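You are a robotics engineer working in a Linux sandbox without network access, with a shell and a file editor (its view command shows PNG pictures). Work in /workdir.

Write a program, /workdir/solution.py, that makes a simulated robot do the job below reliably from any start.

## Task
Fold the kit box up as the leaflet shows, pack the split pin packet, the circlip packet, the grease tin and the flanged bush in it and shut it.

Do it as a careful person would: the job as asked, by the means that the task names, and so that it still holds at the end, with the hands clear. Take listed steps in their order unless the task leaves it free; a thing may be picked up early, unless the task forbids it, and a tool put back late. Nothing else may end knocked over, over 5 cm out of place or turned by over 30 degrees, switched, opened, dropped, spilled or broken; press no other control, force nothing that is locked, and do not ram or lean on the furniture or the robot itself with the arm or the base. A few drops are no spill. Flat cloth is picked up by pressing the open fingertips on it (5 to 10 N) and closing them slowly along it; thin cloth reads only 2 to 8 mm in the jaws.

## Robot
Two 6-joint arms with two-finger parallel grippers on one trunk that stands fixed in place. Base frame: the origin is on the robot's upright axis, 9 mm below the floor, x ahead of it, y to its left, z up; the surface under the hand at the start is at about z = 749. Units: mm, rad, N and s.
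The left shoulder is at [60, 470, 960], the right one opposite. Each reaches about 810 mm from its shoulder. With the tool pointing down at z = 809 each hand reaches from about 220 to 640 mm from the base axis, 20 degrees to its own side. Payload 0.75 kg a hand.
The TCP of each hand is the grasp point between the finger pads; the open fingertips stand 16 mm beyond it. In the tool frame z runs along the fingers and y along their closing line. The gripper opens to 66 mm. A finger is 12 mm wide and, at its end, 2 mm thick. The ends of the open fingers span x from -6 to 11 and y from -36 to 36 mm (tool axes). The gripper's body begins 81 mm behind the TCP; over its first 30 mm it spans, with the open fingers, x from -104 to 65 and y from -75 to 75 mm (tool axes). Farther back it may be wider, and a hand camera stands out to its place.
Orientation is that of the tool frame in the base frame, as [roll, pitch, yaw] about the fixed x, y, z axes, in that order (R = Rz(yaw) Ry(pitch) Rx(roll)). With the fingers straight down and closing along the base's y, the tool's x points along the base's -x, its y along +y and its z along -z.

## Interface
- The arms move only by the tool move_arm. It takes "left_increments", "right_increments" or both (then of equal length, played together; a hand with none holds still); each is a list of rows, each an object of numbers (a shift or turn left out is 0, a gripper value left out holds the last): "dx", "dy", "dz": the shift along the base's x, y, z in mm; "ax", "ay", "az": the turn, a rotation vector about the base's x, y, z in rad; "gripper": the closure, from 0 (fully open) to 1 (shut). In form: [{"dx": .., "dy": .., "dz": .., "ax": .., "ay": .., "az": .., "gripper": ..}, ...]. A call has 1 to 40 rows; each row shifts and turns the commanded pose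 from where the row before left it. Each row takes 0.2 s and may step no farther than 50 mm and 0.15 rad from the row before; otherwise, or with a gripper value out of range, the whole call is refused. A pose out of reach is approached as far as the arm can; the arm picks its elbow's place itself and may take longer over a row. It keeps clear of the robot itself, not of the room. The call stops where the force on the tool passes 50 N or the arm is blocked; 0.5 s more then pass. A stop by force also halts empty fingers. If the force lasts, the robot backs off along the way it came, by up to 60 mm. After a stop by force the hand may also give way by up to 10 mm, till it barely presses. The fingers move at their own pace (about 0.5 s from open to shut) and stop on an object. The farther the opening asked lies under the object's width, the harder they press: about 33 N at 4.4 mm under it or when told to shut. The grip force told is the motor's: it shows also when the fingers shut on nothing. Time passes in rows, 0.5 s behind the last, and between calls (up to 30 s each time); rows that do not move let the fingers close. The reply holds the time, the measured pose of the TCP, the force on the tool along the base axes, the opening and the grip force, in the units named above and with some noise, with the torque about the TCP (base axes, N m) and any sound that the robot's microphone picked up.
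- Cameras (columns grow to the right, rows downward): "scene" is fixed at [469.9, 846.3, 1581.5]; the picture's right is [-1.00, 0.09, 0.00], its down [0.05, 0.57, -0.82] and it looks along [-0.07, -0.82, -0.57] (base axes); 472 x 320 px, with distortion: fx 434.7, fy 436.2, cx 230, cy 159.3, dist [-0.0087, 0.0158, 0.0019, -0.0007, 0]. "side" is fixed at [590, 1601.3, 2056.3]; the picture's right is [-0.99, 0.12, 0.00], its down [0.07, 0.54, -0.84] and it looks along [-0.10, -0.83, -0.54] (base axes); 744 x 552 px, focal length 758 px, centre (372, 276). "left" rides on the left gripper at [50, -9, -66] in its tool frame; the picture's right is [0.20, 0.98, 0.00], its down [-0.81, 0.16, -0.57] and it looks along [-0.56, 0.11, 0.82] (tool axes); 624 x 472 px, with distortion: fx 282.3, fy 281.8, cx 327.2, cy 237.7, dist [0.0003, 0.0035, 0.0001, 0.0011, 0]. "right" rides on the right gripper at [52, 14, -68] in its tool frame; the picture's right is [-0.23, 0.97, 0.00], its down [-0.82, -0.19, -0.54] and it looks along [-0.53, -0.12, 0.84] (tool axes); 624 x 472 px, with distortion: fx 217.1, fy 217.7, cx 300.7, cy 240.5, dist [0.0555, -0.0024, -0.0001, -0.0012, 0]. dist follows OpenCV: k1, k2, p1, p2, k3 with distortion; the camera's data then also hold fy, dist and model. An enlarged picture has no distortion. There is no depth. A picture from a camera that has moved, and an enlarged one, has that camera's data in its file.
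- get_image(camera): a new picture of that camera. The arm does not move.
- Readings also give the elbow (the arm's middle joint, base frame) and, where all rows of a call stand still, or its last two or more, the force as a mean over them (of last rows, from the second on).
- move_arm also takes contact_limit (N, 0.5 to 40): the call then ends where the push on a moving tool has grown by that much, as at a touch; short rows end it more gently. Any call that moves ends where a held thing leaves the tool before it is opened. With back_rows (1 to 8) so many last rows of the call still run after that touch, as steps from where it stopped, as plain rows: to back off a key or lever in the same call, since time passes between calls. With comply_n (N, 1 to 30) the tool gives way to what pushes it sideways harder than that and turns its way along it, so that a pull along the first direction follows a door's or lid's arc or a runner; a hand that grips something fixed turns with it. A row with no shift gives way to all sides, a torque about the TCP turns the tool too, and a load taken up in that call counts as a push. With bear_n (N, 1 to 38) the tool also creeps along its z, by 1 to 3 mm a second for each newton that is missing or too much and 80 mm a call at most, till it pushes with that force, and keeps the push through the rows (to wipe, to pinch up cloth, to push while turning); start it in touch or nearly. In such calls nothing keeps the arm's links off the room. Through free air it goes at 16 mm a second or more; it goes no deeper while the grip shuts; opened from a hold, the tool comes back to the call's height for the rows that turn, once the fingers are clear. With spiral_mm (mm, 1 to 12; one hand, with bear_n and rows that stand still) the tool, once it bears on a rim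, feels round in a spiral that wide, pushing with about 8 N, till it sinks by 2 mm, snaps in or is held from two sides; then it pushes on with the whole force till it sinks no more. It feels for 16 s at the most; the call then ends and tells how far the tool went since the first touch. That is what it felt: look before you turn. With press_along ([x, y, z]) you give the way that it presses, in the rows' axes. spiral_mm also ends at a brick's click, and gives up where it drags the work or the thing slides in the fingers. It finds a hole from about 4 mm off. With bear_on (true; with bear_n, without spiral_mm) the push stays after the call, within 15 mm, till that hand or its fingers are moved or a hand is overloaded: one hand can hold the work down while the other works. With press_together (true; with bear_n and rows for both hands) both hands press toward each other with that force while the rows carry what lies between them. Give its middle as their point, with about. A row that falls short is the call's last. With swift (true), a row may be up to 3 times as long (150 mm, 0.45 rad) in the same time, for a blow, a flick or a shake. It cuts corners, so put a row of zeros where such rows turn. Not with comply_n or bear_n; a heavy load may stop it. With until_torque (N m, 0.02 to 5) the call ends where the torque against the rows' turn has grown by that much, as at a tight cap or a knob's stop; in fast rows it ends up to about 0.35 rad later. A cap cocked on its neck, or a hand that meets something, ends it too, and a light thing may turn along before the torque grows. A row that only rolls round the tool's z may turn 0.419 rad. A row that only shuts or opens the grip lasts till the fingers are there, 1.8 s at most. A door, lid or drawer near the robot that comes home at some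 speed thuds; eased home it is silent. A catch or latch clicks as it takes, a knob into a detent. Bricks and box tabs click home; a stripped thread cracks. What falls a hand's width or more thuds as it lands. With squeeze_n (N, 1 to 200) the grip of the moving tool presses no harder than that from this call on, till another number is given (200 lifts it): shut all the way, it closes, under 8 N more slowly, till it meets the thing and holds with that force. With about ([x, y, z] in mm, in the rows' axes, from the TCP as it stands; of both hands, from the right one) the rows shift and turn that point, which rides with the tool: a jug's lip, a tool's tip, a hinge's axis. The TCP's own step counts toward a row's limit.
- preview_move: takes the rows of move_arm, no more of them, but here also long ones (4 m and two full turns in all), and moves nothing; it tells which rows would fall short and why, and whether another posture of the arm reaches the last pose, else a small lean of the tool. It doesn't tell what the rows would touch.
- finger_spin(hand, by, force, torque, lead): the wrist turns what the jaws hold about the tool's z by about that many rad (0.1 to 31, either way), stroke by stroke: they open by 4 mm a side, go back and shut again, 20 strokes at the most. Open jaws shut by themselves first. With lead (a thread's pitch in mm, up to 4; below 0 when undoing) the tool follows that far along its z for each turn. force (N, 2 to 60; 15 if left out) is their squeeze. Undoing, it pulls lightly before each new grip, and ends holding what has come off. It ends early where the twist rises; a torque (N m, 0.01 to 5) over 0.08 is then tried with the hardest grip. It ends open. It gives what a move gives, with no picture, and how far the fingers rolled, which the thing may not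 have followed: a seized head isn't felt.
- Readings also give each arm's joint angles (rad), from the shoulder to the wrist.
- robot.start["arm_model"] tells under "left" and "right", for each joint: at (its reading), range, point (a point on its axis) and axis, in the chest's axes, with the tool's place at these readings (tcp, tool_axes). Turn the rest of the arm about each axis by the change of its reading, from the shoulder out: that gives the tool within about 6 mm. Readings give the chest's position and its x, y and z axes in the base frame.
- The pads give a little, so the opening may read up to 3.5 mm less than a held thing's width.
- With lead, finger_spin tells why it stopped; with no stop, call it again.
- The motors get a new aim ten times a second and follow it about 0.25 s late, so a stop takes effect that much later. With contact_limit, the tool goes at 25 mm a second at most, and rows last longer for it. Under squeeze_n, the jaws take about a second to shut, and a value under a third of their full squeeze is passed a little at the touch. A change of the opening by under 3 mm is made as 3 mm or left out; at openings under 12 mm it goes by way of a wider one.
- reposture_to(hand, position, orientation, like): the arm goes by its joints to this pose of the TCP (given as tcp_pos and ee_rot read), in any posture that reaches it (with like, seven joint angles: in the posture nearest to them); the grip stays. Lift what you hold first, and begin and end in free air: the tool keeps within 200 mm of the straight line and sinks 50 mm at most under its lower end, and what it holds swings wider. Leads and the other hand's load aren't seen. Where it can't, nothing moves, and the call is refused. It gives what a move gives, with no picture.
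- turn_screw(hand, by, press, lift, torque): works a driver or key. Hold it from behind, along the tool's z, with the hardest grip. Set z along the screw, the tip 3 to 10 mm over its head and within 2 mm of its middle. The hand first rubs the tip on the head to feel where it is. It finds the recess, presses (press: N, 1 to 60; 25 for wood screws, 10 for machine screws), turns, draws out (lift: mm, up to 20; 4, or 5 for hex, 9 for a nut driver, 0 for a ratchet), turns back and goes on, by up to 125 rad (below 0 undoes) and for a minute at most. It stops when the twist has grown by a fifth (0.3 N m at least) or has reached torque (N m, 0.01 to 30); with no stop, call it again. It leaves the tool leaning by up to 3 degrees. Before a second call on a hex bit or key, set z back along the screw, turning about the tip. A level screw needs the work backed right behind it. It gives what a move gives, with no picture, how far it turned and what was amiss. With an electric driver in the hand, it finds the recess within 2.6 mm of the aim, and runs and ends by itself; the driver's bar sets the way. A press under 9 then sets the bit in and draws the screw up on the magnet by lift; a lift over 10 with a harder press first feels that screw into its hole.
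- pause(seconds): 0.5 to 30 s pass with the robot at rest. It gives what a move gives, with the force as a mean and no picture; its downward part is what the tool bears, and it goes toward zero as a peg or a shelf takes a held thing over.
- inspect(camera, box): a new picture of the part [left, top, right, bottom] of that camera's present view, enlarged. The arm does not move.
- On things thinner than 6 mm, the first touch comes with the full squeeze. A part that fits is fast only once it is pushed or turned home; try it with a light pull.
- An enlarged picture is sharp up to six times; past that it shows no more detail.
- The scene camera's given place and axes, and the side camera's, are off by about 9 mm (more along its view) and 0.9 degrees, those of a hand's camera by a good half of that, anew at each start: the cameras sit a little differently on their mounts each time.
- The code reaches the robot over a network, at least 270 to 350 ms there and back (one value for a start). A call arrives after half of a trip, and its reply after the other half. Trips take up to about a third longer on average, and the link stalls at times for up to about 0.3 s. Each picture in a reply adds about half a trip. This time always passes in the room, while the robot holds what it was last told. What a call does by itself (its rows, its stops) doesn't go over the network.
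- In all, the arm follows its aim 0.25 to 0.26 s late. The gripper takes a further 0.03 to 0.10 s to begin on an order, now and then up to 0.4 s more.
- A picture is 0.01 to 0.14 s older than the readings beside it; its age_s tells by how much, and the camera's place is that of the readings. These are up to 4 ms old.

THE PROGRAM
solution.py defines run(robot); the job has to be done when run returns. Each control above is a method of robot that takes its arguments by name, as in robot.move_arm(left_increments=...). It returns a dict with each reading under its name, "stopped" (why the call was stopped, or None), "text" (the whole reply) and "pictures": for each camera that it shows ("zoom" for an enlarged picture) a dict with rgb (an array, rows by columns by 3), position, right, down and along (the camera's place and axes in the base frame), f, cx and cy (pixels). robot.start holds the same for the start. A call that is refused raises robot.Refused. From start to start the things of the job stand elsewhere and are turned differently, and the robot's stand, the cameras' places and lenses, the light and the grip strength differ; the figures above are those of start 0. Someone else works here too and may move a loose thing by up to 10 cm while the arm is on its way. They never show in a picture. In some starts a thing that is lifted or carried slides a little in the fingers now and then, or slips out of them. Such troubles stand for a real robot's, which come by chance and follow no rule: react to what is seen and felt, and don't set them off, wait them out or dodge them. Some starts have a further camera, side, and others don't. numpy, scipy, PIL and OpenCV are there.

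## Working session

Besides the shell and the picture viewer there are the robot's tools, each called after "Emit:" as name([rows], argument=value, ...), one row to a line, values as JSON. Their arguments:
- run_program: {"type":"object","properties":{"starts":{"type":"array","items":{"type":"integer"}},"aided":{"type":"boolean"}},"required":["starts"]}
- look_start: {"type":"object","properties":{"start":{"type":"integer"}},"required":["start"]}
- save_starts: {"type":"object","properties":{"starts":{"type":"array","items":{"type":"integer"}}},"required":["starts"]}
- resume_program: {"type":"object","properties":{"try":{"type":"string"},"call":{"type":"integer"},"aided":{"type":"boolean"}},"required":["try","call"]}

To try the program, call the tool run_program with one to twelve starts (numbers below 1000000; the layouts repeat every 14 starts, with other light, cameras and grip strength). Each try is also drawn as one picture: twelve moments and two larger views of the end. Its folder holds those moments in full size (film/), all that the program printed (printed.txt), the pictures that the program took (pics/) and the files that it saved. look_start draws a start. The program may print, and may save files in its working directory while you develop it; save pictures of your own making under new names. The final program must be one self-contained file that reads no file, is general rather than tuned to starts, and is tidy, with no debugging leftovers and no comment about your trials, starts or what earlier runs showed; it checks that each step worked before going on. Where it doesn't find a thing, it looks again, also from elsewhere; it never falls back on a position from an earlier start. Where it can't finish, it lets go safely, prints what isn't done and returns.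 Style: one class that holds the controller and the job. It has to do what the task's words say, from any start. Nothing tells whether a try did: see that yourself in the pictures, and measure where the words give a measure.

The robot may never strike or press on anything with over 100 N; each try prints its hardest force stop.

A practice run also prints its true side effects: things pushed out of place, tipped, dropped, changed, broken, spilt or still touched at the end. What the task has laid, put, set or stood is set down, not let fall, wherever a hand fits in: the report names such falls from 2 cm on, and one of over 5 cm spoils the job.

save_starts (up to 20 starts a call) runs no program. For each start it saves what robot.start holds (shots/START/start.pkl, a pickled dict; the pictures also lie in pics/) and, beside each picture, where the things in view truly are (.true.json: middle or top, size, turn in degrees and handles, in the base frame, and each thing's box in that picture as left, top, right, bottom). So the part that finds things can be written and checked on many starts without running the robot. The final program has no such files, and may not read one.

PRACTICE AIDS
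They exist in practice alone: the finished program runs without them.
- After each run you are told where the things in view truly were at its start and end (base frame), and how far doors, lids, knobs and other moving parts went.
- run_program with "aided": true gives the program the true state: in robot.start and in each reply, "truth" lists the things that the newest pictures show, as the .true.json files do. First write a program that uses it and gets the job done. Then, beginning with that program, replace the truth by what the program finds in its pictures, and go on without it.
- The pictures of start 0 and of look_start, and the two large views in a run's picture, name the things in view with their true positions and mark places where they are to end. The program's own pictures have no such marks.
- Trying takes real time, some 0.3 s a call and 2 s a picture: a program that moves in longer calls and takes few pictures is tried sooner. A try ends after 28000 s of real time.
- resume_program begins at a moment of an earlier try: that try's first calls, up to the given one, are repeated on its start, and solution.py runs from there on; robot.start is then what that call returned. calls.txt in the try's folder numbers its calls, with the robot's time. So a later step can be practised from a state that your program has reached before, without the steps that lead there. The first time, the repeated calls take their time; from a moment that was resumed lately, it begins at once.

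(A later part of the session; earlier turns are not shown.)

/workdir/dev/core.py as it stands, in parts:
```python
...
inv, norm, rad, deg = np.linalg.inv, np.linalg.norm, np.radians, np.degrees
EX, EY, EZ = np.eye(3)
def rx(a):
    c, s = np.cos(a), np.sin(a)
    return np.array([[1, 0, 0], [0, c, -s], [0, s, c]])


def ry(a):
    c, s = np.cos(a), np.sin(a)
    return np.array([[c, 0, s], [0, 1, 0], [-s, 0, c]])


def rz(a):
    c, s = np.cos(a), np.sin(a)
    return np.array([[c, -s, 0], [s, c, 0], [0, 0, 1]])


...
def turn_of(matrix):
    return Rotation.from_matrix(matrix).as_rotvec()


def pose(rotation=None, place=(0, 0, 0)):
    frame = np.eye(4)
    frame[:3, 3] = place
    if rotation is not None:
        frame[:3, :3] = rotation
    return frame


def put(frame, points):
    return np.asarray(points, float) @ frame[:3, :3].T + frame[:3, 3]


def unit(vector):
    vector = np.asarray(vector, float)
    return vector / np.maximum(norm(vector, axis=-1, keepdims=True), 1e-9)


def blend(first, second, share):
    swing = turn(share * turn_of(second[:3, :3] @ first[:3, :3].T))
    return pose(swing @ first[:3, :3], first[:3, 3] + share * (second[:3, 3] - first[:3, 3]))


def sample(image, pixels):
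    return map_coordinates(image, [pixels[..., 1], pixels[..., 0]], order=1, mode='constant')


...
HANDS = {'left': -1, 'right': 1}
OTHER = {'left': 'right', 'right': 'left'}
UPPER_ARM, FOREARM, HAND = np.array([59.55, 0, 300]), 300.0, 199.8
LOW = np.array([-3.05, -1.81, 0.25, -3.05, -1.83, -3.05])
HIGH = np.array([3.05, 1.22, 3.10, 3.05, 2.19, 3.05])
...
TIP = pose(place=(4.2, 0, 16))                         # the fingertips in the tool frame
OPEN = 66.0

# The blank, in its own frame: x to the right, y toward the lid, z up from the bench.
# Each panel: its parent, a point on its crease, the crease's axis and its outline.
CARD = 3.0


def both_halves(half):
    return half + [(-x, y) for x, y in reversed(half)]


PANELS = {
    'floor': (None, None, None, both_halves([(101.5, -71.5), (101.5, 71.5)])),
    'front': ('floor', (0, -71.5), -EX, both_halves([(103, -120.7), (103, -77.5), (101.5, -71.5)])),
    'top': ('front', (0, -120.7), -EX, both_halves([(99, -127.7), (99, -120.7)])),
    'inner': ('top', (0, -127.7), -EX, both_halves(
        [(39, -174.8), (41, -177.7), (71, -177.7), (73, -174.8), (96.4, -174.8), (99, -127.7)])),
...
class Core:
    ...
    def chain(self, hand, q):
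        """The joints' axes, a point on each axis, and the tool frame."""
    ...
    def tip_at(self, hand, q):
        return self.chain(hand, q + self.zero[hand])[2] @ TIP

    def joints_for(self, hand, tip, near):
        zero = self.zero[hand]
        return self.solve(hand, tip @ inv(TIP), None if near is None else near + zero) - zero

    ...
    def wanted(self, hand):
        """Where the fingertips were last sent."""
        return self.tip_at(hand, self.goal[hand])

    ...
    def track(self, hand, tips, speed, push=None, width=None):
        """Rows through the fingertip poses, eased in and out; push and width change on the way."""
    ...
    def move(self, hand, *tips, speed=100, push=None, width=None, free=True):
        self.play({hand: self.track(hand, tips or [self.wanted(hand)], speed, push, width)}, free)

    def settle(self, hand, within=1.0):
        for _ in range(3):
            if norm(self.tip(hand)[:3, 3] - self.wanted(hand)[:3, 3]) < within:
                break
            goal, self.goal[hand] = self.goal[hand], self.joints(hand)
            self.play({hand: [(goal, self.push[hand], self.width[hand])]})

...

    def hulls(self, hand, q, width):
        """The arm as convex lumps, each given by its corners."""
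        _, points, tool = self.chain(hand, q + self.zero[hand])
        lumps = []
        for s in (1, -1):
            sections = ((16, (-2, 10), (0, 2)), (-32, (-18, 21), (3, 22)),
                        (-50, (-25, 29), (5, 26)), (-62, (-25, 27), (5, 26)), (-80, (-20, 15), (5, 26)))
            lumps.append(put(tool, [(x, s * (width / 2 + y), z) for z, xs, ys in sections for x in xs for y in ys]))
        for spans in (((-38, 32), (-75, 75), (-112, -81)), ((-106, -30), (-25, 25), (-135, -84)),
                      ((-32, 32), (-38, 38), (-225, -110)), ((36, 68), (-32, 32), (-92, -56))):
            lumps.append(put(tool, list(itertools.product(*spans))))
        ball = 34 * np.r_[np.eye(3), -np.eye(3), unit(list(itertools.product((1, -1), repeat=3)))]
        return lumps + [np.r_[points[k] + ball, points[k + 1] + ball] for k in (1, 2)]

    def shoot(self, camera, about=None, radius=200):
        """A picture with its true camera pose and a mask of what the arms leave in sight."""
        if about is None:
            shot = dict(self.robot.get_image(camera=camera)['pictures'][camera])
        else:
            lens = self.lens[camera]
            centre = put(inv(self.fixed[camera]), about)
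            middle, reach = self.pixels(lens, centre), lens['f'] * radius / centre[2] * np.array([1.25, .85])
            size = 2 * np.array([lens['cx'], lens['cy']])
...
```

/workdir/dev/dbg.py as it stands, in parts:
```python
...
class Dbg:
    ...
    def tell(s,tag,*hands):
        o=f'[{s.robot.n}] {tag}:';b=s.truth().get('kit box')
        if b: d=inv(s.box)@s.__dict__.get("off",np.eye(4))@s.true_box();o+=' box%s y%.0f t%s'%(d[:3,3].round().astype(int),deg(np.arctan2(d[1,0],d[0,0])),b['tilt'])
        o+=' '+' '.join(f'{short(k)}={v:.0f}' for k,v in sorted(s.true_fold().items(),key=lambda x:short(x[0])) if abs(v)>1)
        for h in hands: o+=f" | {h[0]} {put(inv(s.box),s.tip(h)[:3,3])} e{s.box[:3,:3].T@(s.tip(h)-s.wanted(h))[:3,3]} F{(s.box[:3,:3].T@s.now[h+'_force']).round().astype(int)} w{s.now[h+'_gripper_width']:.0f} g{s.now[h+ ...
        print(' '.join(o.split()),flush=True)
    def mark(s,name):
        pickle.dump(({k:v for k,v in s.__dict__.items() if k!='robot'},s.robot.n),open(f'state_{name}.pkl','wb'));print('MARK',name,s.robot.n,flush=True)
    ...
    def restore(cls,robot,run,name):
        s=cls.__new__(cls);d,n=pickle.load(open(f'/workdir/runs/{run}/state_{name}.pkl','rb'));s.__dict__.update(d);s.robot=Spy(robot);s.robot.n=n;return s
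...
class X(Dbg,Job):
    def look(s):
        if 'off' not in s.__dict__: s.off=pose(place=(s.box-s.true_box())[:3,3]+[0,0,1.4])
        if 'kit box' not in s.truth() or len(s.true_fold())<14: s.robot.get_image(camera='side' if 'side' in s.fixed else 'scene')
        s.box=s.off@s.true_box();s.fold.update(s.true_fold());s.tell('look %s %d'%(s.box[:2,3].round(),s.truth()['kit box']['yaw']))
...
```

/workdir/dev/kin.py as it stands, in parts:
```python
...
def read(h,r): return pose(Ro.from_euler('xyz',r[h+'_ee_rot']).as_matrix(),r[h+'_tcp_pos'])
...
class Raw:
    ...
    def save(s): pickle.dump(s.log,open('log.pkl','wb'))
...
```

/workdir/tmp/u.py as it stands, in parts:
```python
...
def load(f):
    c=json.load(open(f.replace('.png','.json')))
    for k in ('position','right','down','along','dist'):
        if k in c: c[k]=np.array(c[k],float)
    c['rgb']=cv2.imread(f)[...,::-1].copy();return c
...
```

```bash
cd /workdir && sed -n 228,305p dev/core.py; cat tmp/tips.py tmp/tr.py tmp/mont.py; ls start0/pics shots/2 shots/2/pics; ls runs/002_start13 runs/003_start13
```

```text
        torque = np.cross(axes, (tool @ TIP)[:3, 3] - points) @ push * 1e-3
        order = q - self.lag_terms(hand, q, self.drift[hand], torque) @ self.lag[hand] + GIVE * torque
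        aim, last = self.chain(hand, order)[2], self.aim[hand]
        self.aim[hand] = aim
        step = np.r_[aim[:3, 3] - last[:3, 3], turn_of(aim[:3, :3] @ last[:3, :3].T)]
        row = dict(zip(('dx', 'dy', 'dz', 'ax', 'ay', 'az'), step.tolist()))
        return dict(row, gripper=float(np.clip(1 - width / OPEN, 0, 1)))

    def play(self, tracks, free=True):
        """Plays one list of (joints, push, width) for each hand, a row for each entry."""
        before = dict(self.goal)
        length = max(map(len, tracks.values()))
        calls = -(-length // 40)
        for part in np.array_split(np.arange(length), calls):
            rows = {hand + '_increments': [self.row(hand, *track[min(k, len(track) - 1)]) for k in part]
                    for hand, track in tracks.items()}
            self.now = self.robot.move_arm(**rows, squeeze_n=self.squeeze)
            faults = [f'{key}: {text}' for key, text in self.now.items() if 'out of reach' in key]
            if self.now['stopped'] or faults:
                for hand in tracks:
                    self.resume(hand)
                raise RuntimeError(f"a move fell short ({self.now['stopped'] or faults[0]})")
        for hand in tracks:
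            if free and norm(self.push[hand]) < .01:
                self.learn_lag(hand, np.abs(self.goal[hand] - before[hand]).max())

    def resume(self, hand):
        """After a stop the commanded pose is unknown: take it up again from the readings."""
        self.goal[hand], self.aim[hand] = self.joints(hand), self.reading(hand)
        self.push[hand] = np.zeros(3)
        self.lag[hand][:6] = 0
        self.lag_spread[hand][:6, :6] += np.diag([15, 15, 15, 40, 40, 40]) ** 2

    def track(self, hand, tips, speed, push=None, width=None):
        """Rows through the fingertip poses, eased in and out; push and width change on the way."""
        tips = [self.wanted(hand)] + list(tips)
        cost = [max(norm(b[:3, 3] - a[:3, 3]) / speed,
                    norm(turn_of(b[:3, :3] @ a[:3, :3].T)) / min(.5, speed / 60), 1e-3)
                for a, b in zip(tips, tips[1:])]
        marks = np.r_[0, np.cumsum(cost)]
        count = int(np.ceil(marks[-1] / .2)) + 2
        pace = np.minimum(1, np.minimum(np.arange(1, count + 1) / 2, np.arange(count, 0, -1) / 3))
        shares = np.cumsum(pace) / pace.sum()
        push = self.push[hand] if push is None else np.array(push, float)
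        widths = np.atleast_1d(self.width[hand] if width is None else width)
        q, track = self.goal[hand], []
        for share in shares:
            at = min(np.interp(share * marks[-1], marks, np.arange(len(tips))), len(tips) - 1 - 1e-9)
            q = self.joints_for(hand, blend(tips[int(at)], tips[int(at) + 1], at % 1), q)
            if (q < LOW).any() or (q > HIGH).any():
                raise RuntimeError(f'the {hand} hand cannot reach {np.round(q, 2)}')
            track.append((q, self.push[hand] + share * (push - self.push[hand]),
                          np.interp(at - 1, np.arange(len(widths)), widths)))
        return track

    def move(self, hand, *tips, speed=100, push=None, width=None, free=True):
        self.play({hand: self.track(hand, tips or [self.wanted(hand)], speed, push, width)}, free)

    def settle(self, hand, within=1.0):
        for _ in range(3):
            if norm(self.tip(hand)[:3, 3] - self.wanted(hand)[:3, 3]) < within:
                break
            goal, self.goal[hand] = self.goal[hand], self.joints(hand)
            self.play({hand: [(goal, self.push[hand], self.width[hand])]})

    def swing(self, hand, q, width=None):
        """Goes through free air by the joints."""
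        start = self.goal[hand]
        tips = [self.tip_at(hand, start + share * (q - start)) for share in np.linspace(0, 1, 13)[1:]]
        self.move(hand, *tips, speed=170, width=width)

    # ------------------------------------------------------------------ cameras

    @staticmethod
    def lens_pose(shot):
        u, _, v = np.linalg.svd(np.c_[shot['right'], shot['down'], shot['along']])
        return pose(u @ v, shot['position'])

import sys;sys.path[:0]=['/workdir/dev']
from dbg import *
run,st,a,b=sys.argv[1:5]
s=X.__new__(X);s.__dict__.update(pickle.load(open(st,'rb'))[0])
f=open(f'runs/{run}/lag.pkl','rb')
while 1:
    try:r=pickle.load(f)
    except EOFError:break
    if int(a)<=r['n']<=int(b):
        T=s.tip_at(r['h'],r['q']);print(r['n'],r['h'],T[:3,3],'y tilt %.2f x tilt %.1f'%(deg(np.arcsin(T[2,1])),deg(np.arcsin(T[2,0]))),np.round(r['q'],2).tolist(),r['e']*1e3,r['t'])
import json,glob,pickle,numpy as np
def truth(i):
    T={}
    for f in glob.glob(f'shots/{i}/pics/*.true.json'):
        for t in json.load(open(f))['things']:
            T.setdefault(t['name'],t)
    return T
if __name__=='__main__':
  for i in range(14):
    T=truth(i); b=T['kit box']
    d=pickle.load(open(f'shots/{i}/start.pkl','rb'))
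    print('==',i,b['centre'],b['size'],b['yaw'],b['foot_top_z'],T.get('kit box inside',{}).get('size'),d['left_tcp_pos'],d['right_tcp_pos'],list(d['pictures']))
    a=np.radians(b['yaw']);R=np.array([[np.cos(a),np.sin(a),0],[-np.sin(a),np.cos(a),0],[0,0,1]])
    for n,t in sorted(T.items()):
        if i in (0,8,13) or 'kit box' not in n:
            c=t.get('centre',t.get('top'))
            s=f"   {n:28s} {np.round(R@(np.array(c)-b['centre']))}"
            if 'pivot' in t: s+=f" piv {np.round(R@(np.array(t['pivot'])-b['centre']))} ax {np.round(R@t['axis'],1)} {t['now']} {t['shut_open']}"
            if 'handles' in t: s+=f" h {np.round(R@(np.array(t['handles'][0])-b['centre']))}"
            if 'size' in t: s+=f" size {t['size']} yaw {t['yaw']-b['yaw']} {t.get('foot_top_z')} abs {c}"
            print(s)
import sys
from PIL import Image, ImageDraw
def mont(fs,out,n=3,s=1.0,label=True):
    ims=[Image.open(f).convert('RGB') for f in fs]
    ims=[im.resize((int(im.size[0]*s),int(im.size[1]*s)),Image.LANCZOS) for im in ims]
    w=max(i.size[0] for i in ims);h=max(i.size[1] for i in ims)
    W=Image.new('RGB',(w*n,h*((len(ims)+n-1)//n)))
    for i,im in enumerate(ims):
        W.paste(im,((i%n)*w,(i//n)*h))
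        if label: ImageDraw.Draw(W).text(((i%n)*w+3,(i//n)*h+3),fs[i].replace('runs/','').replace('pics/','')[-40:],fill=(255,255,0))
    W.save(out)
if __name__=='__main__':
    mont(sys.argv[4:],sys.argv[1],int(sys.argv[2]),float(sys.argv[3]))
shots/2:
pics
start.pkl

shots/2/pics:
000_left.json
000_left.png
000_left.true.json
000_right.json
000_right.png
000_right.true.json
000_scene.json
000_scene.png
000_scene.true.json
000_side.json
000_side.png
000_side.true.json

start0/pics:
000_left.json
000_left.png
000_right.json
000_right.png
000_scene.json
000_scene.png
000_side.json
000_side.png
runs/002_start13:
calls.txt
film
film.png
pics
printed.txt
solution.py

runs/003_start13:
calls.txt
film
film.png
pics
printed.txt
solution.py
```

View /workdir/start0/pics/000_side.png

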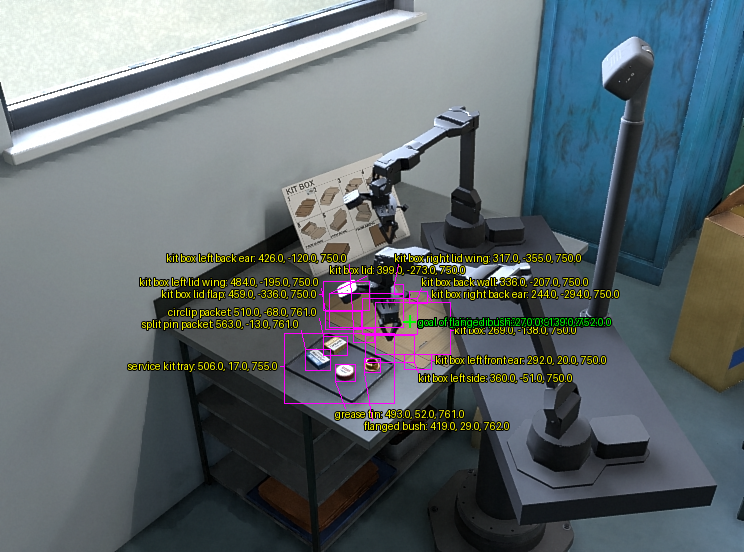

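```bash
cd /workdir && ls runs/002_start13/pics runs/003_start13/pics; cat tmp/top.py; ls runs/028_start2 runs/029_start2 runs/030_start2; cat runs/028_start2/solution.py runs/028_start2/printed.txt; cat runs/030_start2/solution.py
```

```text
runs/002_start13/pics:
000_left.json
000_left.png
000_right.json
000_right.png
000_scene.json
000_scene.png
000_side.json
000_side.png
001_zoom.json
001_zoom.png
002_zoom.json
002_zoom.png
003_zoom.json
003_zoom.png
004_zoom.json
004_zoom.png
005_zoom.json
005_zoom.png
006_zoom.json
006_zoom.png
007_zoom.json
007_zoom.png

runs/003_start13/pics:
000_left.json
000_left.png
000_right.json
000_right.png
000_scene.json
000_scene.png
000_side.json
000_side.png
001_zoom.json
001_zoom.png
002_zoom.json
002_zoom.png
003_zoom.json
003_zoom.png
004_zoom.json
004_zoom.png
005_zoom.json
005_zoom.png
006_zoom.json
006_zoom.png
007_zoom.json
007_zoom.png
008_zoom.json
008_zoom.png
009_zoom.json
009_zoom.png
010_zoom.json
010_zoom.png
012_zoom.json
012_zoom.png
013_zoom.json
013_zoom.png
014_zoom.json
014_zoom.png
015_zoom.json
015_zoom.png
import pickle,numpy as np,cv2,sys
sys.path.insert(0,'tmp')
from tr import truth
from scipy.spatial.transform import Rotation as Ro
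def proj(c,P):
    d=P-c['position'];z=d@c['along'];x=d@c['right']/z;y=d@c['down']/z
    k=c.get('dist',np.zeros(5));r=x*x+y*y;g=1+k[0]*r+k[1]*r*r
    return np.stack([c['f']*(x*g+2*k[2]*x*y+k[3]*(r+2*x*x))+c['cx'],c.get('fy',c['f'])*(y*g+k[2]*(r+2*y*y)+2*k[3]*x*y)+c['cy']],-1)
T=[]
for i in range(14):
    d=pickle.load(open(f'shots/{i}/start.pkl','rb'));b=truth(i)['kit box']
    s=3.2
    u,v=np.meshgrid(np.arange(440),np.arange(340))
    P=np.stack([1000-v*s,600-u*s,u*0+b['foot_top_z'][0]],-1)
    im=0
    for c in ('side','scene'):
        m=proj(d['pictures'][c],P).astype('f4')
        a=cv2.remap(d['pictures'][c]['rgb'],m[...,0],m[...,1],1)
        im=np.where(a>0,a,im).astype('u1')
    for y in (470,-470):
        for r in (3,600,740): cv2.circle(im,(int((600-y)/s),int(940/s)),int(r/s)+1,(255,0,0) if y>0 else (0,255,0),1)
    cv2.putText(im,str(i),(5,20),0,.7,(255,255,0),2)
    T.append(im)
    for h in ('left','right'):
        R=Ro.from_euler('xyz',d[h+'_ee_rot']).as_matrix();c=d['pictures'][h]
        print(i,h,np.round(R.T@(c['position']-d[h+'_tcp_pos'])),np.round(R.T@c['along'],2),np.round(R.T@c['right'],2),c['f'],c['rgb'].shape,c['model'],c['dist'][:2])
    print('    scene',d['pictures']['scene']['position'],d['pictures']['scene']['f'],d['pictures']['side']['position'])
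T+=[T[0]*0]*2
cv2.imwrite('tmp/m.png',np.vstack([np.hstack(T[k:k+4]) for k in range(0,16,4)])[...,::-1])
runs/028_start2:
calls.txt
film
film.png
lag.pkl
pics
printed.txt
solution.py
state_sides.pkl
state_wing.pkl
v096_a.png
v124_a.png
v147_a.png

runs/029_start2:
calls.txt
film
film.png
lag.pkl
printed.txt
solution.py

runs/030_start2:
calls.txt
film
film.png
lag.pkl
printed.txt
solution.py
import sys;sys.path[:0]=['/workdir/dev']
from dbg import *
@guarded
def run(robot):
    s=X.restore(robot,'026_start2','placed')
    for k in (-1,1):
        n=('side',k);s.prise(n,49.2);t=s.bend(n,49.2,s.fold[n],138);s.let_back(R,t,138)
    s.mark('sides')
    n=('wing',1);s.prise(n,40.8,(14,));t=s.bend(n,40.8,s.fold[n],140,(14,));s.mark('wing')
  choose right (-1, 0, 20) limits 13
[93] down: box[0 0 0] y-0 t0 | r [-124. -1.6 3.3] e[-0.3 -1.6 0. ] F[ 5 0 20] w64 g0
[94] caught: box[-5 -1 0] y-0 t0 | r [-125.7 -1.9 3.1] e[-2. -1.9 -0.2] F[-3 1 17] w57 g6
[95] caught: box[-5 -1 0] y-0 t0 | r [-125.7 -1.9 3.1] e[-2. -1.9 -0.2] F[-3 0 17] w57 g7
[97] 3: box[-3 0 0] y-0 t0 Ls=6 | r [-123.9 -2.6 5.8] e[-2.2 -2.6 -0.6] F[-9 1 14] w56 g9
[98] prised: box[-2 -1 0] y-0 t0 Ls=18 | r [-104.8 -5. 8.2] e[ 8.4 -5. -14.2] F[ 2 -1 4] w9 g0
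[103] look [ 389. -187.] -131: box[0 0 0] y-0 t0 Ls=17
  choose right (-1, 0, 20) limits 0
[109] pinched: box[21 -1 0] y-1 t0 Ls=51 | r [-106.7 0.7 32.9] e[ 0.8 0.7 -5.6] F[-7 0 0] w6 g20
[110] bent: box[22 -1 0] y-1 t0 Ls=86 | r [-81.6 -0.6 43.9] e[-7.9 -0.6 17.3] F[ 3 0 24] w9 g32
[114] look [ 374. -203.] -132: box[0 0 0] y0 t0 Ls=45
  choose right (-1, 0, 0) wrist 20
[121] down: box[0 0 0] y0 t0 Ls=45 | r [123.6 -0.2 1.9] e[-0.1 -0.2 0.3] F[ 1 -1 23] w66 g0
[122] caught: box[ 2 -1 0] y0 t0 Ls=45 | r [123.9 -0.3 1.7] e[ 0.3 -0.3 0.1] F[ 4 -1 23] w59 g7
[123] caught: box[ 2 -1 0] y0 t0 Ls=45 | r [123.8 -0.3 1.7] e[ 0.2 -0.3 0.1] F[ 5 -1 23] w59 g7
[125] 3: box[ 2 -1 0] y0 t0 Ls=45 Rs=7 | r [123.6 -0.2 4.6] e[ 1.9 -0.2 -0. ] F[ 7 0 20] w58 g6
[126] prised: box[ 2 -1 0] y0 t0 Ls=45 Rs=49 | r [115.4 0. 20.5] e[ 2.2 0. -0.5] F[11 -1 24] w54 g9
[131] look [ 374. -202.] -132: box[0 0 0] y0 t0 Ls=44 Rs=20
  choose right (1, 0, 20) limits 20
[134] pinched: box[-3 2 1] y-1 t0 Ls=44 Rs=79 | r [105.3 0.7 37.1] e[-1.8 0.7 0.9] F[ 2 -1 1] w2 g32
[135] bent: box[-4 2 0] y0 t0 Ls=44 Rbe=-1 Rfe=-1 Rs=136 | r [72.7 0.9 25.9] e[-2.7 0.9 0.9] F[ 2 -1 2] w2 g32
[139] look [ 376. -201.] -132: box[0 0 0] y0 t0 Ls=44 Rbe=-1 Rfe=-1 Rs=71
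MARK sides 139
  choose right (1, 14, 0) limits 22
[144] down: box[0 0 0] y0 t0 Rbe=-1 Rfe=-1 Rs=71 | r [112.3 199.2 1.2] e[ 1.5 -1.8 -0.2] F[ 4 -2 20] w65 g0
[145] caught: box[0 0 0] y0 t0 Rbe=-1 Rfe=-1 Rs=71 | r [109.4 199.2 1.3] e[-1.4 -1.8 -0.1] F[-1 1 18] w58 g9
[146] caught: box[0 0 0] y0 t0 Rbe=-1 Rfe=-1 Rs=71 | r [109.4 199.2 1.3] e[-1.4 -1.8 -0.1] F[-1 0 18] w58 g8
[148] 3: box[0 0 0] y0 t0 Rbe=-1 Rfe=-1 Rs=71 Rw=8 | r [109.1 199.1 4.1] e[ 0.3 -1.9 -0.5] F[ 5 -3 17] w58 g8
[149] prised: box[0 0 0] y0 t0 Ls=44 Rbe=-1 Rs=71 Rw=57 | r [ 99.9 199.5 18.5] e[-0.4 -1.5 -2.4] F[10 -4 22] w51 g8
[154] look [ 379. -199.] -132: box[0 0 0] y0 t0 Rbe=-1 Rfe=-1 Rs=71 Rw=25
  choose right (-1, 14, -10) limits 10
[158] pinched: box[-3 0 1] y0 t0 Rbe=-1 Rfe=-1 Rs=70 Rw=78 | r [100.8 200.6 28.4] e[-0.3 -0.4 0.6] F[ 2 -2 1] w2 g32
[159] bent: box[-6 0 0] y-1 t0 Ls=44 Rbe=-1 Rs=70 Rw=137 | r [ 74.1 200.5 19.5] e[-2.6 -0.5 0.9] F[ 3 -2 2] w2 g32
MARK wing 159
import sys;sys.path[:0]=['/workdir/dev']
from dbg import *
@guarded
def run(robot):
    s=X.restore(robot,'028_start2','wing');n=('wing',1)
    F=s.crease(n,14)
    s.press(L,(-45,-20),18)
    def g(a,r,t,w): return F@held(r*ray(a)-(w-3)/2*ray(-t),t,-1,0)
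    s.move(R,g(140,24,-40,12),g(140,24,-20,22),g(140,24,8,34),speed=20,width=(12,22,34),free=False);s.tell('un',R)
    for t in (0,10,30,90,240):
        for k in range(-(-t//30)):s.robot.pause(seconds=min(t,30))
        s.tell(t)
        s.move(R,g(120,24,8,66),g(90,24,8,66),g(50,30,8,66),speed=30,width=(40,66),push=(0,0,0));s.tell('up')
        if t==240: s.robot.pause(seconds=30);s.robot.pause(seconds=30);s.tell('rest');break
        s.move(R,g(90,24,8,66),g(120,24,8,50),g(140,24,8,34),speed=30,width=(66,50,34),free=False)
```

```bash
cd /workdir && python3 tmp/top.py >/dev/null; python3 -c "
from PIL import Image
im=Image.open('tmp/m.png');print(im.size);im.resize((1320,1020)).save('tmp/m2.png')"; python3 tmp/mont.py tmp/m.png 4 0.5 runs/003_start13/pics/00[1-8]_zoom.png
```

```text
(1760, 1360)
```

View /workdir/tmp/m2.png

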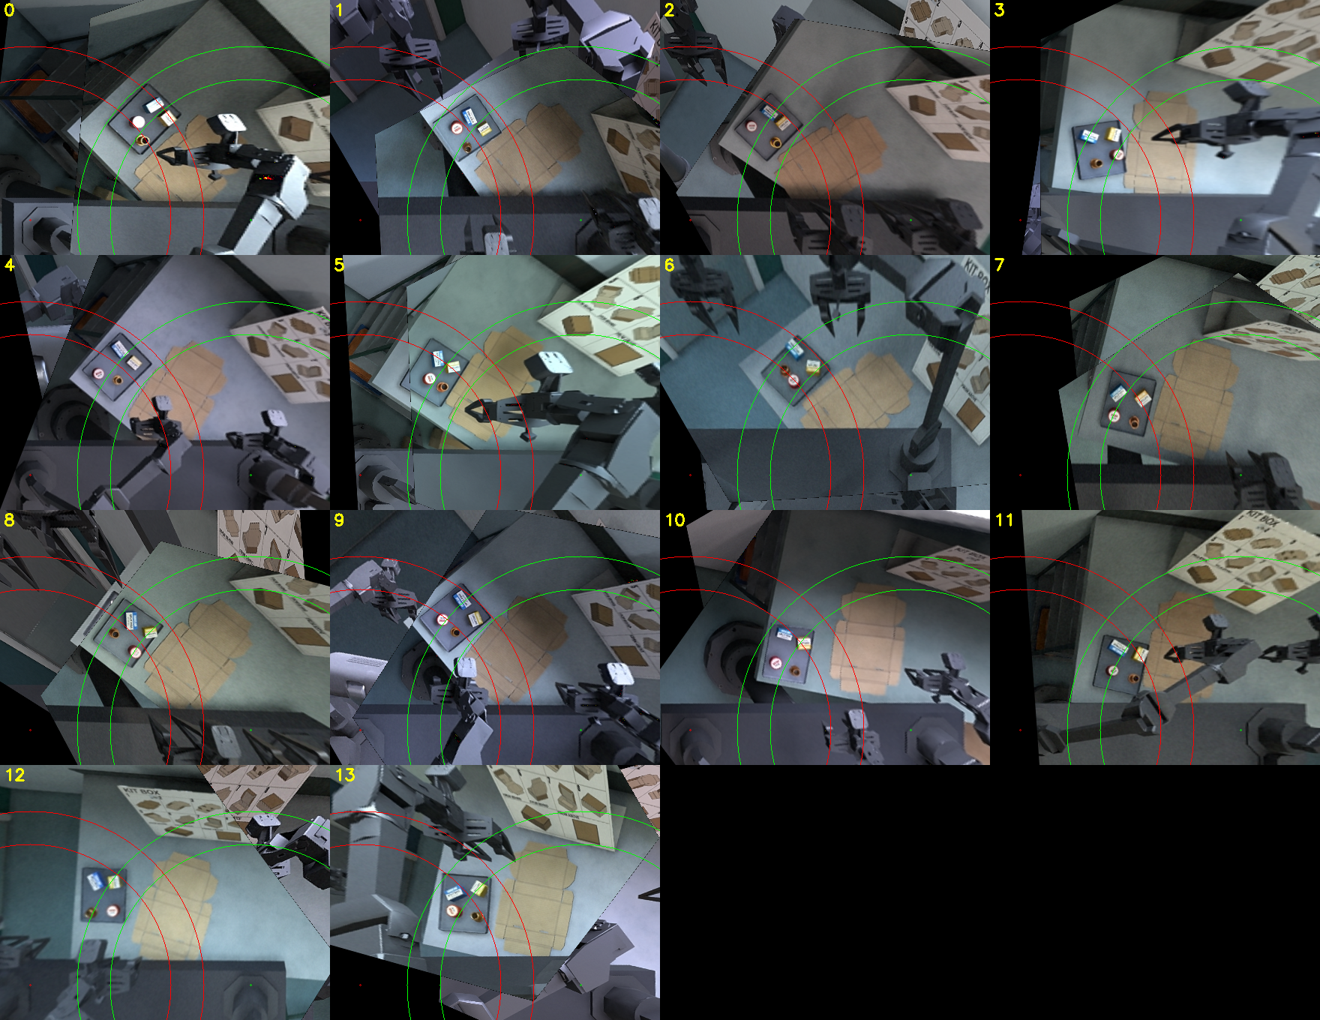

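View /workdir/tmp/m.png

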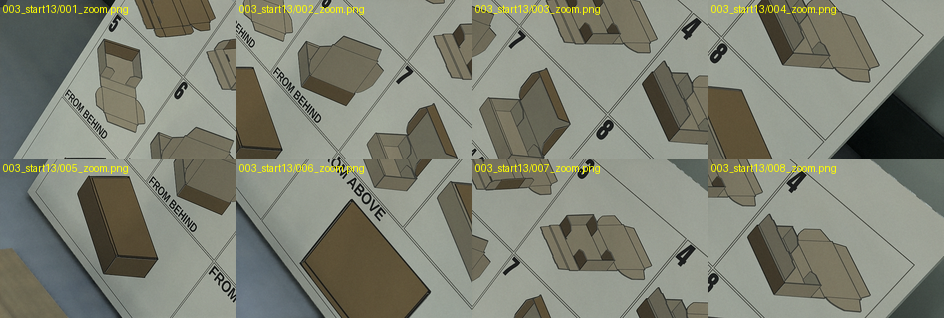

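```bash
cd /workdir
python3 - <<'E'
import json,glob
d=json.load(open('shots/2/pics/000_side.true.json'))
print({k:v for k,v in d.items() if k!='things'})
for t in d['things']:
    if any(w in t['name'] for w in('flap','inner','inside','leaflet','tray','bush')) or t['name'] in('kit box','kit box lid'): print(t)
E
cat runs/030_start2/printed.txt | cut -c1-100; cat runs/027_start2/printed.txt | tail -3 | cut -c1-400
```

```text
{'time_s': 0.0}
{'name': 'kit box', 'centre': [290.0, -85.0, 749.0], 'size': [203.0, 143.0, 3.0], 'yaw': -145.0, 'tilt': 0, 'foot_top_z': [748.0, 751.0], 'box': [286, 317, 398, 402]}
{'name': 'kit box inside', 'top': [291.0, -86.0, 751.0], 'size': [176.0, 106.0], 'yaw': -145.0}
{'name': 'flanged bush', 'centre': [405.0, 114.0, 760.0], 'size': [44.0, 44.0, 18.0], 'yaw': 146.0, 'tilt': 0, 'foot_top_z': [752.0, 769.0], 'box': [247, 288, 270, 309]}
{'name': 'kit box lid', 'centre': [397.0, -238.0, 749.0], 'moves': 'turns', 'axis': [-0.82, -0.58, 0.0], 'pivot': [359.0, -183.0, 749.0], 'now': -0.0, 'shut_open': [90.0, 0.0], 'box': [383, 293, 491, 389]}
  choose left (1, 45) wrist 8
[164] un: box[-6 0 0] y-1 t0 Ls=44 Rbe=-1 Rw=132 | r [ 62.2 201.2 21.2] e[-1. 0.2 2.1] F[-1 2 2] w35
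[164] 0: box[-6 0 0] y-1 t0 Ls=44 Rbe=-1 Rw=132
[165] up: box[-6 0 0] y0 t0 Ls=44 Rbe=-1 Rw=82
[167] 10: box[-6 1 0] y0 t0 Ls=44 Rbe=-1 Rw=122
[168] up: box[-6 1 0] y0 t0 Ls=44 Rbe=-1 Rw=82
[170] 30: box[-7 2 0] y0 t0 Ls=44 Rbe=-1 Rw=118
[171] up: box[-7 2 0] y1 t0 Ls=44 Rbe=-1 Rw=82
[175] 90: box[-7 2 0] y1 t0 Ls=44 Rbe=-1 Rw=110
[176] up: box[-8 3 0] y1 t0 Ls=44 Rbe=-1 Rw=82
[185] 240: box[-8 3 0] y1 t0 Ls=44 Rbe=-1 Rw=106
[186] up: box[-8 3 0] y1 t0 Ls=44 Rbe=-1 Rw=82 flap=-1
[188] rest: box[-8 3 0] y1 t0 Ls=44 Rbe=-1 Rw=82
0 30 [0.7 0.2 1. ] [ 0.1 -0.6  0.2] [-0.   0.4  1.7] [0.  0.4 1.6] 1.6
0 40 [2.1 0.6 1.8] [ 0.1 -0.4  0.6] [-0.1  0.1  1.8] [0.2 0.1 1.4] 1.7
ERROR RuntimeError("a move fell short (right hand out of reach, approached as far as the arm can: row 2 (row 2: the arm can't take that pose from this posture; short by 12.0 mm and 0.035 rad))") [('run', 11), ('move', 284), ('play', 42), ('play', 249)]
```

```bash
cd /workdir && python3 - <<'E'
import re
s=open('dev/core.py').read()
s=s.replace("from scipy.spatial.transform import Rotation","from scipy.spatial import ConvexHull\nfrom scipy.spatial.transform import Rotation")
s=s.replace('''OPEN = 66.0
''','''OPEN = 66.0
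FINGER = np.array([(x, y, z) for z, xs, ys in (
    (16, (-2, 10), (0, 2)), (-32, (-18, 21), (3, 22)), (-50, (-25, 29), (5, 26)),
    (-62, (-25, 27), (5, 26)), (-80, (-20, 15), (5, 26))) for x in xs for y in ys], float)
FINGER_FACES = np.unique(ConvexHull(FINGER).equations.round(3), axis=0)
BLOCKS = np.array([((-38, 32), (-75, 75), (-112, -81)), ((-106, -30), (-25, 25), (-135, -84)),
                   ((-32, 32), (-38, 38), (-225, -110)), ((36, 68), (-32, 32), (-92, -56))], float)
BALL = 34 * np.r_[np.eye(3), -np.eye(3), unit(list(itertools.product((1, -1), repeat=3)))]
SHELL = np.concatenate([lattice(block, 30) for block in BLOCKS])
''')
s=s.replace('''def sample(image''','''def lattice(spans, step):
    axes = [np.linspace(low, high, int(np.ceil((high - low) / step)) + 1) for low, high in spans]
    return np.stack(np.meshgrid(*axes, indexing='ij'), -1).reshape(-1, len(spans))


def sample(image''')
a=s.index("    def track(self");b=s.index("    def move(self")
s=s[:a]+'''    def track(self, hand, tips, speed, push=None, width=None):
        """Rows through the fingertip poses, eased in and out; push and width change on the way."""
        rate, last = min(.55, speed / 60), self.wanted(hand)
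        postures, places, times = [self.goal[hand]], [-1], [0]
        for index, tip in enumerate(tips):
            length, angle = norm(tip[:3, 3] - last[:3, 3]), norm(turn_of(tip[:3, :3] @ last[:3, :3].T))
            count = int(max(length / 8, angle / .03)) + 1
            for share in np.arange(1, count + 1) / count:
                q = self.joints_for(hand, blend(last, tip, share), postures[-1])
                times.append(times[-1] + max(length / count / speed, angle / count / rate,
                                             np.abs(q - postures[-1]).max() / rate / 1.2, 1e-3))
                postures.append(q)
                places.append(index - 1 + share)
            last = tip
        postures = np.array(postures)
        if (postures[1:] < LOW).any() or (postures[1:] > HIGH).any():
            raise RuntimeError(f'the {hand} hand cannot reach')
        count = int(np.ceil(times[-1] / .2)) + 2
        pace = np.minimum(1, np.minimum(np.arange(1, count + 1) / 2, np.arange(count, 0, -1) / 3))
        push = self.push[hand] if push is None else np.array(push, float)
        widths = np.atleast_1d(self.width[hand] if width is None else width)
        return [(np.array([np.interp(share * times[-1], times, column) for column in postures.T]),
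                 self.push[hand] + share * (push - self.push[hand]),
                 np.interp(np.interp(share * times[-1], times, places), np.arange(len(widths)), widths))
                for share in np.cumsum(pace) / pace.sum()]

'''+s[b:]
a=s.index("    def hulls(self");b=s.index("    def shoot(self")
s=s[:a]+'''    def hulls(self, hand, q, width):
        """The arm as convex lumps, each given by its corners."""
        _, points, tool = self.chain(hand, q + self.zero[hand])
        return ([put(tool, (FINGER + width / 2 * EY) * [1, s, 1]) for s in (1, -1)]
                + [put(tool, list(itertools.product(*block))) for block in BLOCKS]
                + [np.r_[points[k] + BALL, points[k + 1] + BALL] for k in (1, 2)])

'''+s[b:]
open('dev/core.py','w').write(s)
E
cat > dev/job.py <<'E'
from core import *

RIGHT, LEFT = 'right', 'left'
LENGTH = {'side': 49.2, 'wing': 40.8, 'flap': 40.1, 'inner': 47.1}
FRONT = ('front', 'top', 'inner')


def ray(angle):
    return np.array([np.cos(rad(angle)), 0, np.sin(rad(angle))])


def held(point, lean=0, flip=1, slant=0):
    """Fingertips at a point, closing along x, leaning toward x and slanting toward y (degrees)."""
    return pose(ry(rad(lean)) @ rx(rad(-slant)) @ np.c_[flip * EY, flip * EX, -EZ], point)


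def raised(tip, height):
    return pose(place=(0, 0, height)) @ tip


def backed(tip, way):
    return tip @ pose(place=(0, 0, -way))


def ranked(*choices):
    """All combinations of the choices, each a dict of value and cost, the cheapest first."""
    return sorted(((sum(c[v] for c, v in zip(choices, values)), values) for values in itertools.product(*choices)),
                  key=lambda entry: entry[0])


def costs(values, rate=0, best=0):
    return {value: rate * abs(value - best) if rate else 0 for value in values}


FLIPS = costs((1, -1))


class Job(Core):
    things = np.zeros((0, 3))

    def crease(self, name, along=0, fold=None):
        """A frame on a crease: x runs out over the flat panel, z stands on its parent's inner face."""
        parent, point, axis, _ = PANELS[name]
        out = np.cross(EZ, axis)
        return (self.box @ self.frames({**self.fold, **(fold or {})})[parent]
                @ pose(np.c_[out, -axis, EZ], np.r_[point, CARD / 2] + along * np.abs(axis)))

    def pointing(self, hand, place, lean, swivel, roll):
        """The tool's axes when it leans toward its own shoulder, or `swivel` degrees off that way."""
        heading = np.arctan2(*(self.shoulder[hand] - place)[1::-1]) + rad(swivel)
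        return rz(heading) @ ry(rad(lean)) @ rz(rad(roll - swivel)) @ rx(np.pi)

    # ------------------------------------------------------------------ room

    def arm_cloud(self, hand, q=None, width=None):
        _, points, tool = self.chain(hand, (self.goal[hand] if q is None else q) + self.zero[hand])
        finger = FINGER + (self.width[hand] if width is None else width) / 2 * EY
        return np.concatenate([put(tool, np.r_[SHELL, finger, finger * [1, -1, 1]]),
                               *(spot + BALL for spot in np.linspace(points[2], points[3], 8))])

    def card_cloud(self, without=(), fold=None):
        frames = self.frames({**self.fold, **(fold or {})})
        cloud = np.concatenate([
            put(frames[name], lattice([*zip(np.min(panel[3], 0), np.max(panel[3], 0)), (1.5, 1.5)], 12))
            for name, panel in PANELS.items() if name not in without])
        return put(self.box, cloud[cloud[:, 2] > 9])

    def room(self, hand, q, width, rigid, card):
        """What an arm's posture has to spare, in about mm, and what limits it."""
        _, points, tool = self.chain(hand, q + self.zero[hand])
        finger = FINGER + width / 2 * EY
        shell = put(tool, np.r_[SHELL, finger, finger * [1, -1, 1]])
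        rooms = dict(limits=60 * np.minimum(q - LOW, HIGH - q).min() - 2, wrist=60 * (q[4] - .15),
                     platform=np.maximum(shell[:, 0] - 185, shell[:, 2] - 845).min(),
                     bench=2 * (shell[:len(SHELL), 2].min() - self.box[2, 3] - 3))
        for name, cloud, margin in (('thing', rigid, 8), ('card', card, -3)):
            if len(cloud) and min(rooms.values()) > 0:
                local = (cloud - tool[:3, 3]) @ tool[:3, :3]
                outside = np.maximum(BLOCKS[:, None, :, 0] - local, local - BLOCKS[:, None, :, 1])
                local[:, 1] = np.abs(local[:, 1]) - width / 2
                way = unit(points[3] - points[2])
                along = np.clip((cloud - points[2]) @ way, 0, FOREARM)
                rooms[name] = min((norm(np.maximum(outside, 0), axis=2) + np.minimum(outside.max(2), 0)).min(),
                                  (local @ FINGER_FACES[:, :3].T + FINGER_FACES[:, 3]).max(1).min(),
                                  norm(cloud - points[2] - along[:, None] * way, axis=1).min() - 34) - margin
        return min((value, name) for name, value in rooms.items())

    def postures(self, hand, tips, q=None):
        for tip in tips:
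            q = self.joints_for(hand, tip, q)
            yield q

    def choose(self, hand, path, options, width=OPEN, rigid=None, card=()):
        """The option whose path has the most room for its cost."""
        rigid = np.r_[self.things, self.arm_cloud(OTHER[hand]) if rigid is None else rigid]
        best, found = -np.inf, None
        why = {}
        for cost, option in options:
            least = (18, '')
            if least[0] - cost <= best:
                break
            for q in self.postures(hand, path(*option)):
                least = min(least, self.room(hand, q, width, rigid, card))
                if least[0] <= max(best + cost, 0):
                    why[least[1]] = why.get(least[1], 0) + 1
                    break
            else:
                best, found, note = least[0] - cost, option, least
        if found is None:
            raise RuntimeError(f'the {hand} hand has no room {why}')
        print('  choose', hand[0], found, note[1], round(note[0]))
        return found

    def reach(self, hand, tip, width, height=40):
        """Goes up, across and down to a fingertip pose, clear of everything."""
        rigid, card = np.r_[self.things, self.arm_cloud(OTHER[hand])], self.card_cloud()
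        here, last = self.wanted(hand), self.joints_for(hand, tip, None)
        routes = []
        for level, detour in itertools.product((70, 100, 140, 190, 250), (0, .5, 1)):
            level += self.box[2, 3]
            up, over = raised(here, max(level - here[2, 3], 0)), raised(tip, max(level - tip[2, 3], height))
            a, b = self.joints_for(hand, up, self.goal[hand]), self.joints_for(hand, over, last)
            shares = np.linspace(0, 1, 13)[:, None]
            across = a + shares * (b - a) + 4 * detour * shares * (1 - shares) * (self.parked(hand) - (a + b) / 2)
            least = min(self.room(hand, q, OPEN, np.r_[rigid, card], ())[0] for q in across)
            routes.append((min(least, 12) - 4 * detour - level / 60, least,
                           [up] + [self.tip_at(hand, q) for q in across[1:]]))
        _, least, tips = max(routes, key=lambda route: route[0])
        if least < -5:
            raise RuntimeError(f'the {hand} hand has no free way')
        self.move(hand, *tips, speed=170, push=(0, 0, 0), width=(self.width[hand], width))
        self.move(hand, tip, speed=70)
        self.settle(hand)

    def parked(self, hand):
        return np.array([.3 * HANDS[hand] - .25 * (hand == 'left'), -.2, 1.85, 0, 1.45, 0])

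    def away(self, hand):
        self.reach(hand, self.tip_at(hand, self.parked(hand)), self.width[hand], 0)

    def lift(self, hand, height=60):
        self.move(hand, raised(self.wanted(hand), 4), speed=20, push=(0, 0, 0), free=False)
        self.move(hand, raised(self.wanted(hand), height))

    def swept(self, hand, tips, width):
        return np.concatenate([self.arm_cloud(hand, q, width) for q in self.postures(hand, tips)])

    def stand(self, hand, spots, rigid=None, card=None):
        """Where the open fingertips can stand on the flat card."""
        def path(spot, lean, swivel, roll):
            place = put(self.box, (*spot, CARD + 5 * np.sin(rad(lean))))
            tip = pose(self.pointing(hand, place, lean, swivel, roll + swivel), place)
            return [tip, raised(tip, 35), raised(tip, 70)]
        options = ranked(spots, costs(range(0, 41, 10), .1), costs(range(-80, 81, 20), .02), costs((0,)))
        return path(*self.choose(hand, path, options, OPEN, rigid, self.card_cloud() if card is None else card))[0]

    def press(self, hand, tip, force=18):
        self.reach(hand, raised(tip, 6), OPEN)
        self.move(hand, tip, speed=15, push=(0, 0, -force))

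    def shift(self, target):
        spots = {(x, y): norm((x, y - 40)) / 20 for x in (-40, 0, 40) for y in (0, 40, 95, 150)}
        tip = self.stand(RIGHT, spots)
        end = target @ inv(self.box) @ tip
        self.press(RIGHT, tip, 14)
        way = unit(end[:3, 3] - tip[:3, 3])
        self.move(RIGHT, push=4 * way - 14 * EZ)
        self.move(RIGHT, end, speed=30)
        self.tell('dragged', RIGHT)
        self.move(RIGHT, pose(place=(self.tip(RIGHT) - end)[:3, 3] * [1, 1, 0]) @ end, speed=30, push=-14 * EZ)
        self.lift(RIGHT)
        self.look()

    # ------------------------------------------------------------------ flat panels

    def prise(self, name, length, alongs, foot=None, top=38):
        """Raises a flat panel by its edge: one finger stands on its parent, the other draws the edge in."""
        foot = length - 59 if foot is None else foot

        def span(lean, width, flip, along, slant):
            low = CARD / 2 + 5 * abs(np.sin(rad(slant))) * np.cos(rad(lean)) + 2 * np.sin(rad(max(lean, 0)))
            return self.crease(name, along) @ held(np.array([foot, 0, low]) + width / 2 * ray(lean), -lean, flip, slant)

        def path(*way):
            return [span(lean, length - foot + 1 + foot * lean / 90, *way) for lean in np.linspace(0, top, 6)]
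        way = self.choose(RIGHT, path, ranked(FLIPS, alongs, costs(range(-20, 21, 10), .2)), card=self.card_cloud([name]))
        down = span(-2.6, 64, *way)
        self.squeeze = 8
        self.reach(RIGHT, raised(down, 5), OPEN)
        self.move(RIGHT, down, speed=10, push=(0, 0, -16))
        self.move(RIGHT, width=0)
        self.tell('caught', RIGHT)
        self.move(RIGHT, *path(*way)[1:], speed=20)
        self.tell('prised', RIGHT)
        self.move(RIGHT, span(top, OPEN, *way), speed=20, width=OPEN, push=(0, 0, -3))
        self.move(RIGHT, *[span(lean, OPEN, *way) for lean in np.linspace(top, 20, 4)[1:]], speed=30)
        self.move(RIGHT, raised(self.wanted(RIGHT), 8), speed=20, push=(0, 0, 0))
        self.move(RIGHT, raised(span(0, OPEN, *way), 50))
        self.look()

    def bend(self, name, length, final, alongs, lean=10):
        """Takes a half raised panel by its faces and turns it about its crease."""
        angle = self.fold[name]
        depth = min(17, length * np.sin(rad(angle)) - 3)

        def closing(now, flip, along, slant):
            skew = rad(90 - now - lean)
            width = depth * np.tan(skew) + CARD / np.cos(skew)
            point = length * ray(now) - depth * ray(90 - lean) - (width / 2 - 1) * ray(-lean)
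            return self.crease(name, along) @ held(point, lean, flip, slant), width

        def turning(now, flip, along, slant):
            return self.crease(name, along) @ held((length - depth) * ray(now), 90 - now, flip, slant)

        def path(*way):
            return [closing(angle, *way)[0]] + [turning(now, *way) for now in np.linspace(90 - lean, final, 7)]
        way = self.choose(RIGHT, path, ranked(FLIPS, alongs, costs(range(-30, 31, 10), .2)), 20)
        tips, widths = zip(*[closing(now, *way) for now in np.linspace(angle, 90 - lean, 6)])
        self.squeeze = 8
        self.reach(RIGHT, tips[0], min(widths[0] + 20, OPEN))
        self.move(RIGHT, width=0, free=False)
        self.move(RIGHT, *tips, speed=15, free=False)
        self.squeeze = 30
        self.move(RIGHT, free=False)
        self.tell('pinched', RIGHT)
        self.move(RIGHT, *path(*way)[2:], speed=20, free=False)
        self.tell('bent', RIGHT)
        return way, length - depth

    def let_back(self, name, way, radius, start):
        flip, along, slant = way
        self.move(RIGHT, *[self.crease(name, along) @ held(radius * ray(now), 90 - now, flip, slant)
                           for now in np.linspace(start, 80, 5)[1:]], speed=25, free=False)
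        self.move(RIGHT, width=30, free=False)
        self.move(RIGHT, backed(self.wanted(RIGHT), 45))
        self.look()

    def fold_side(self, side):
        name, alongs = ('side', side), costs((-45, -20, 0, 20, 45), .05)
        self.prise(name, 49.2, alongs)
        way, radius = self.bend(name, 49.2, 138, alongs)
        self.robot.pause(seconds=8)
        self.let_back(name, way, radius, 138)
E
cat > solution.py <<'E'
import sys;sys.path[:0]=['/workdir/dev']
from dbg import *
@guarded
def run(robot):
    s=X.restore(robot,'026_start2','placed')
    for k in (-1,1): s.fold_side(k)
    s.mark('sides')
E
```

```text
(no output)
```

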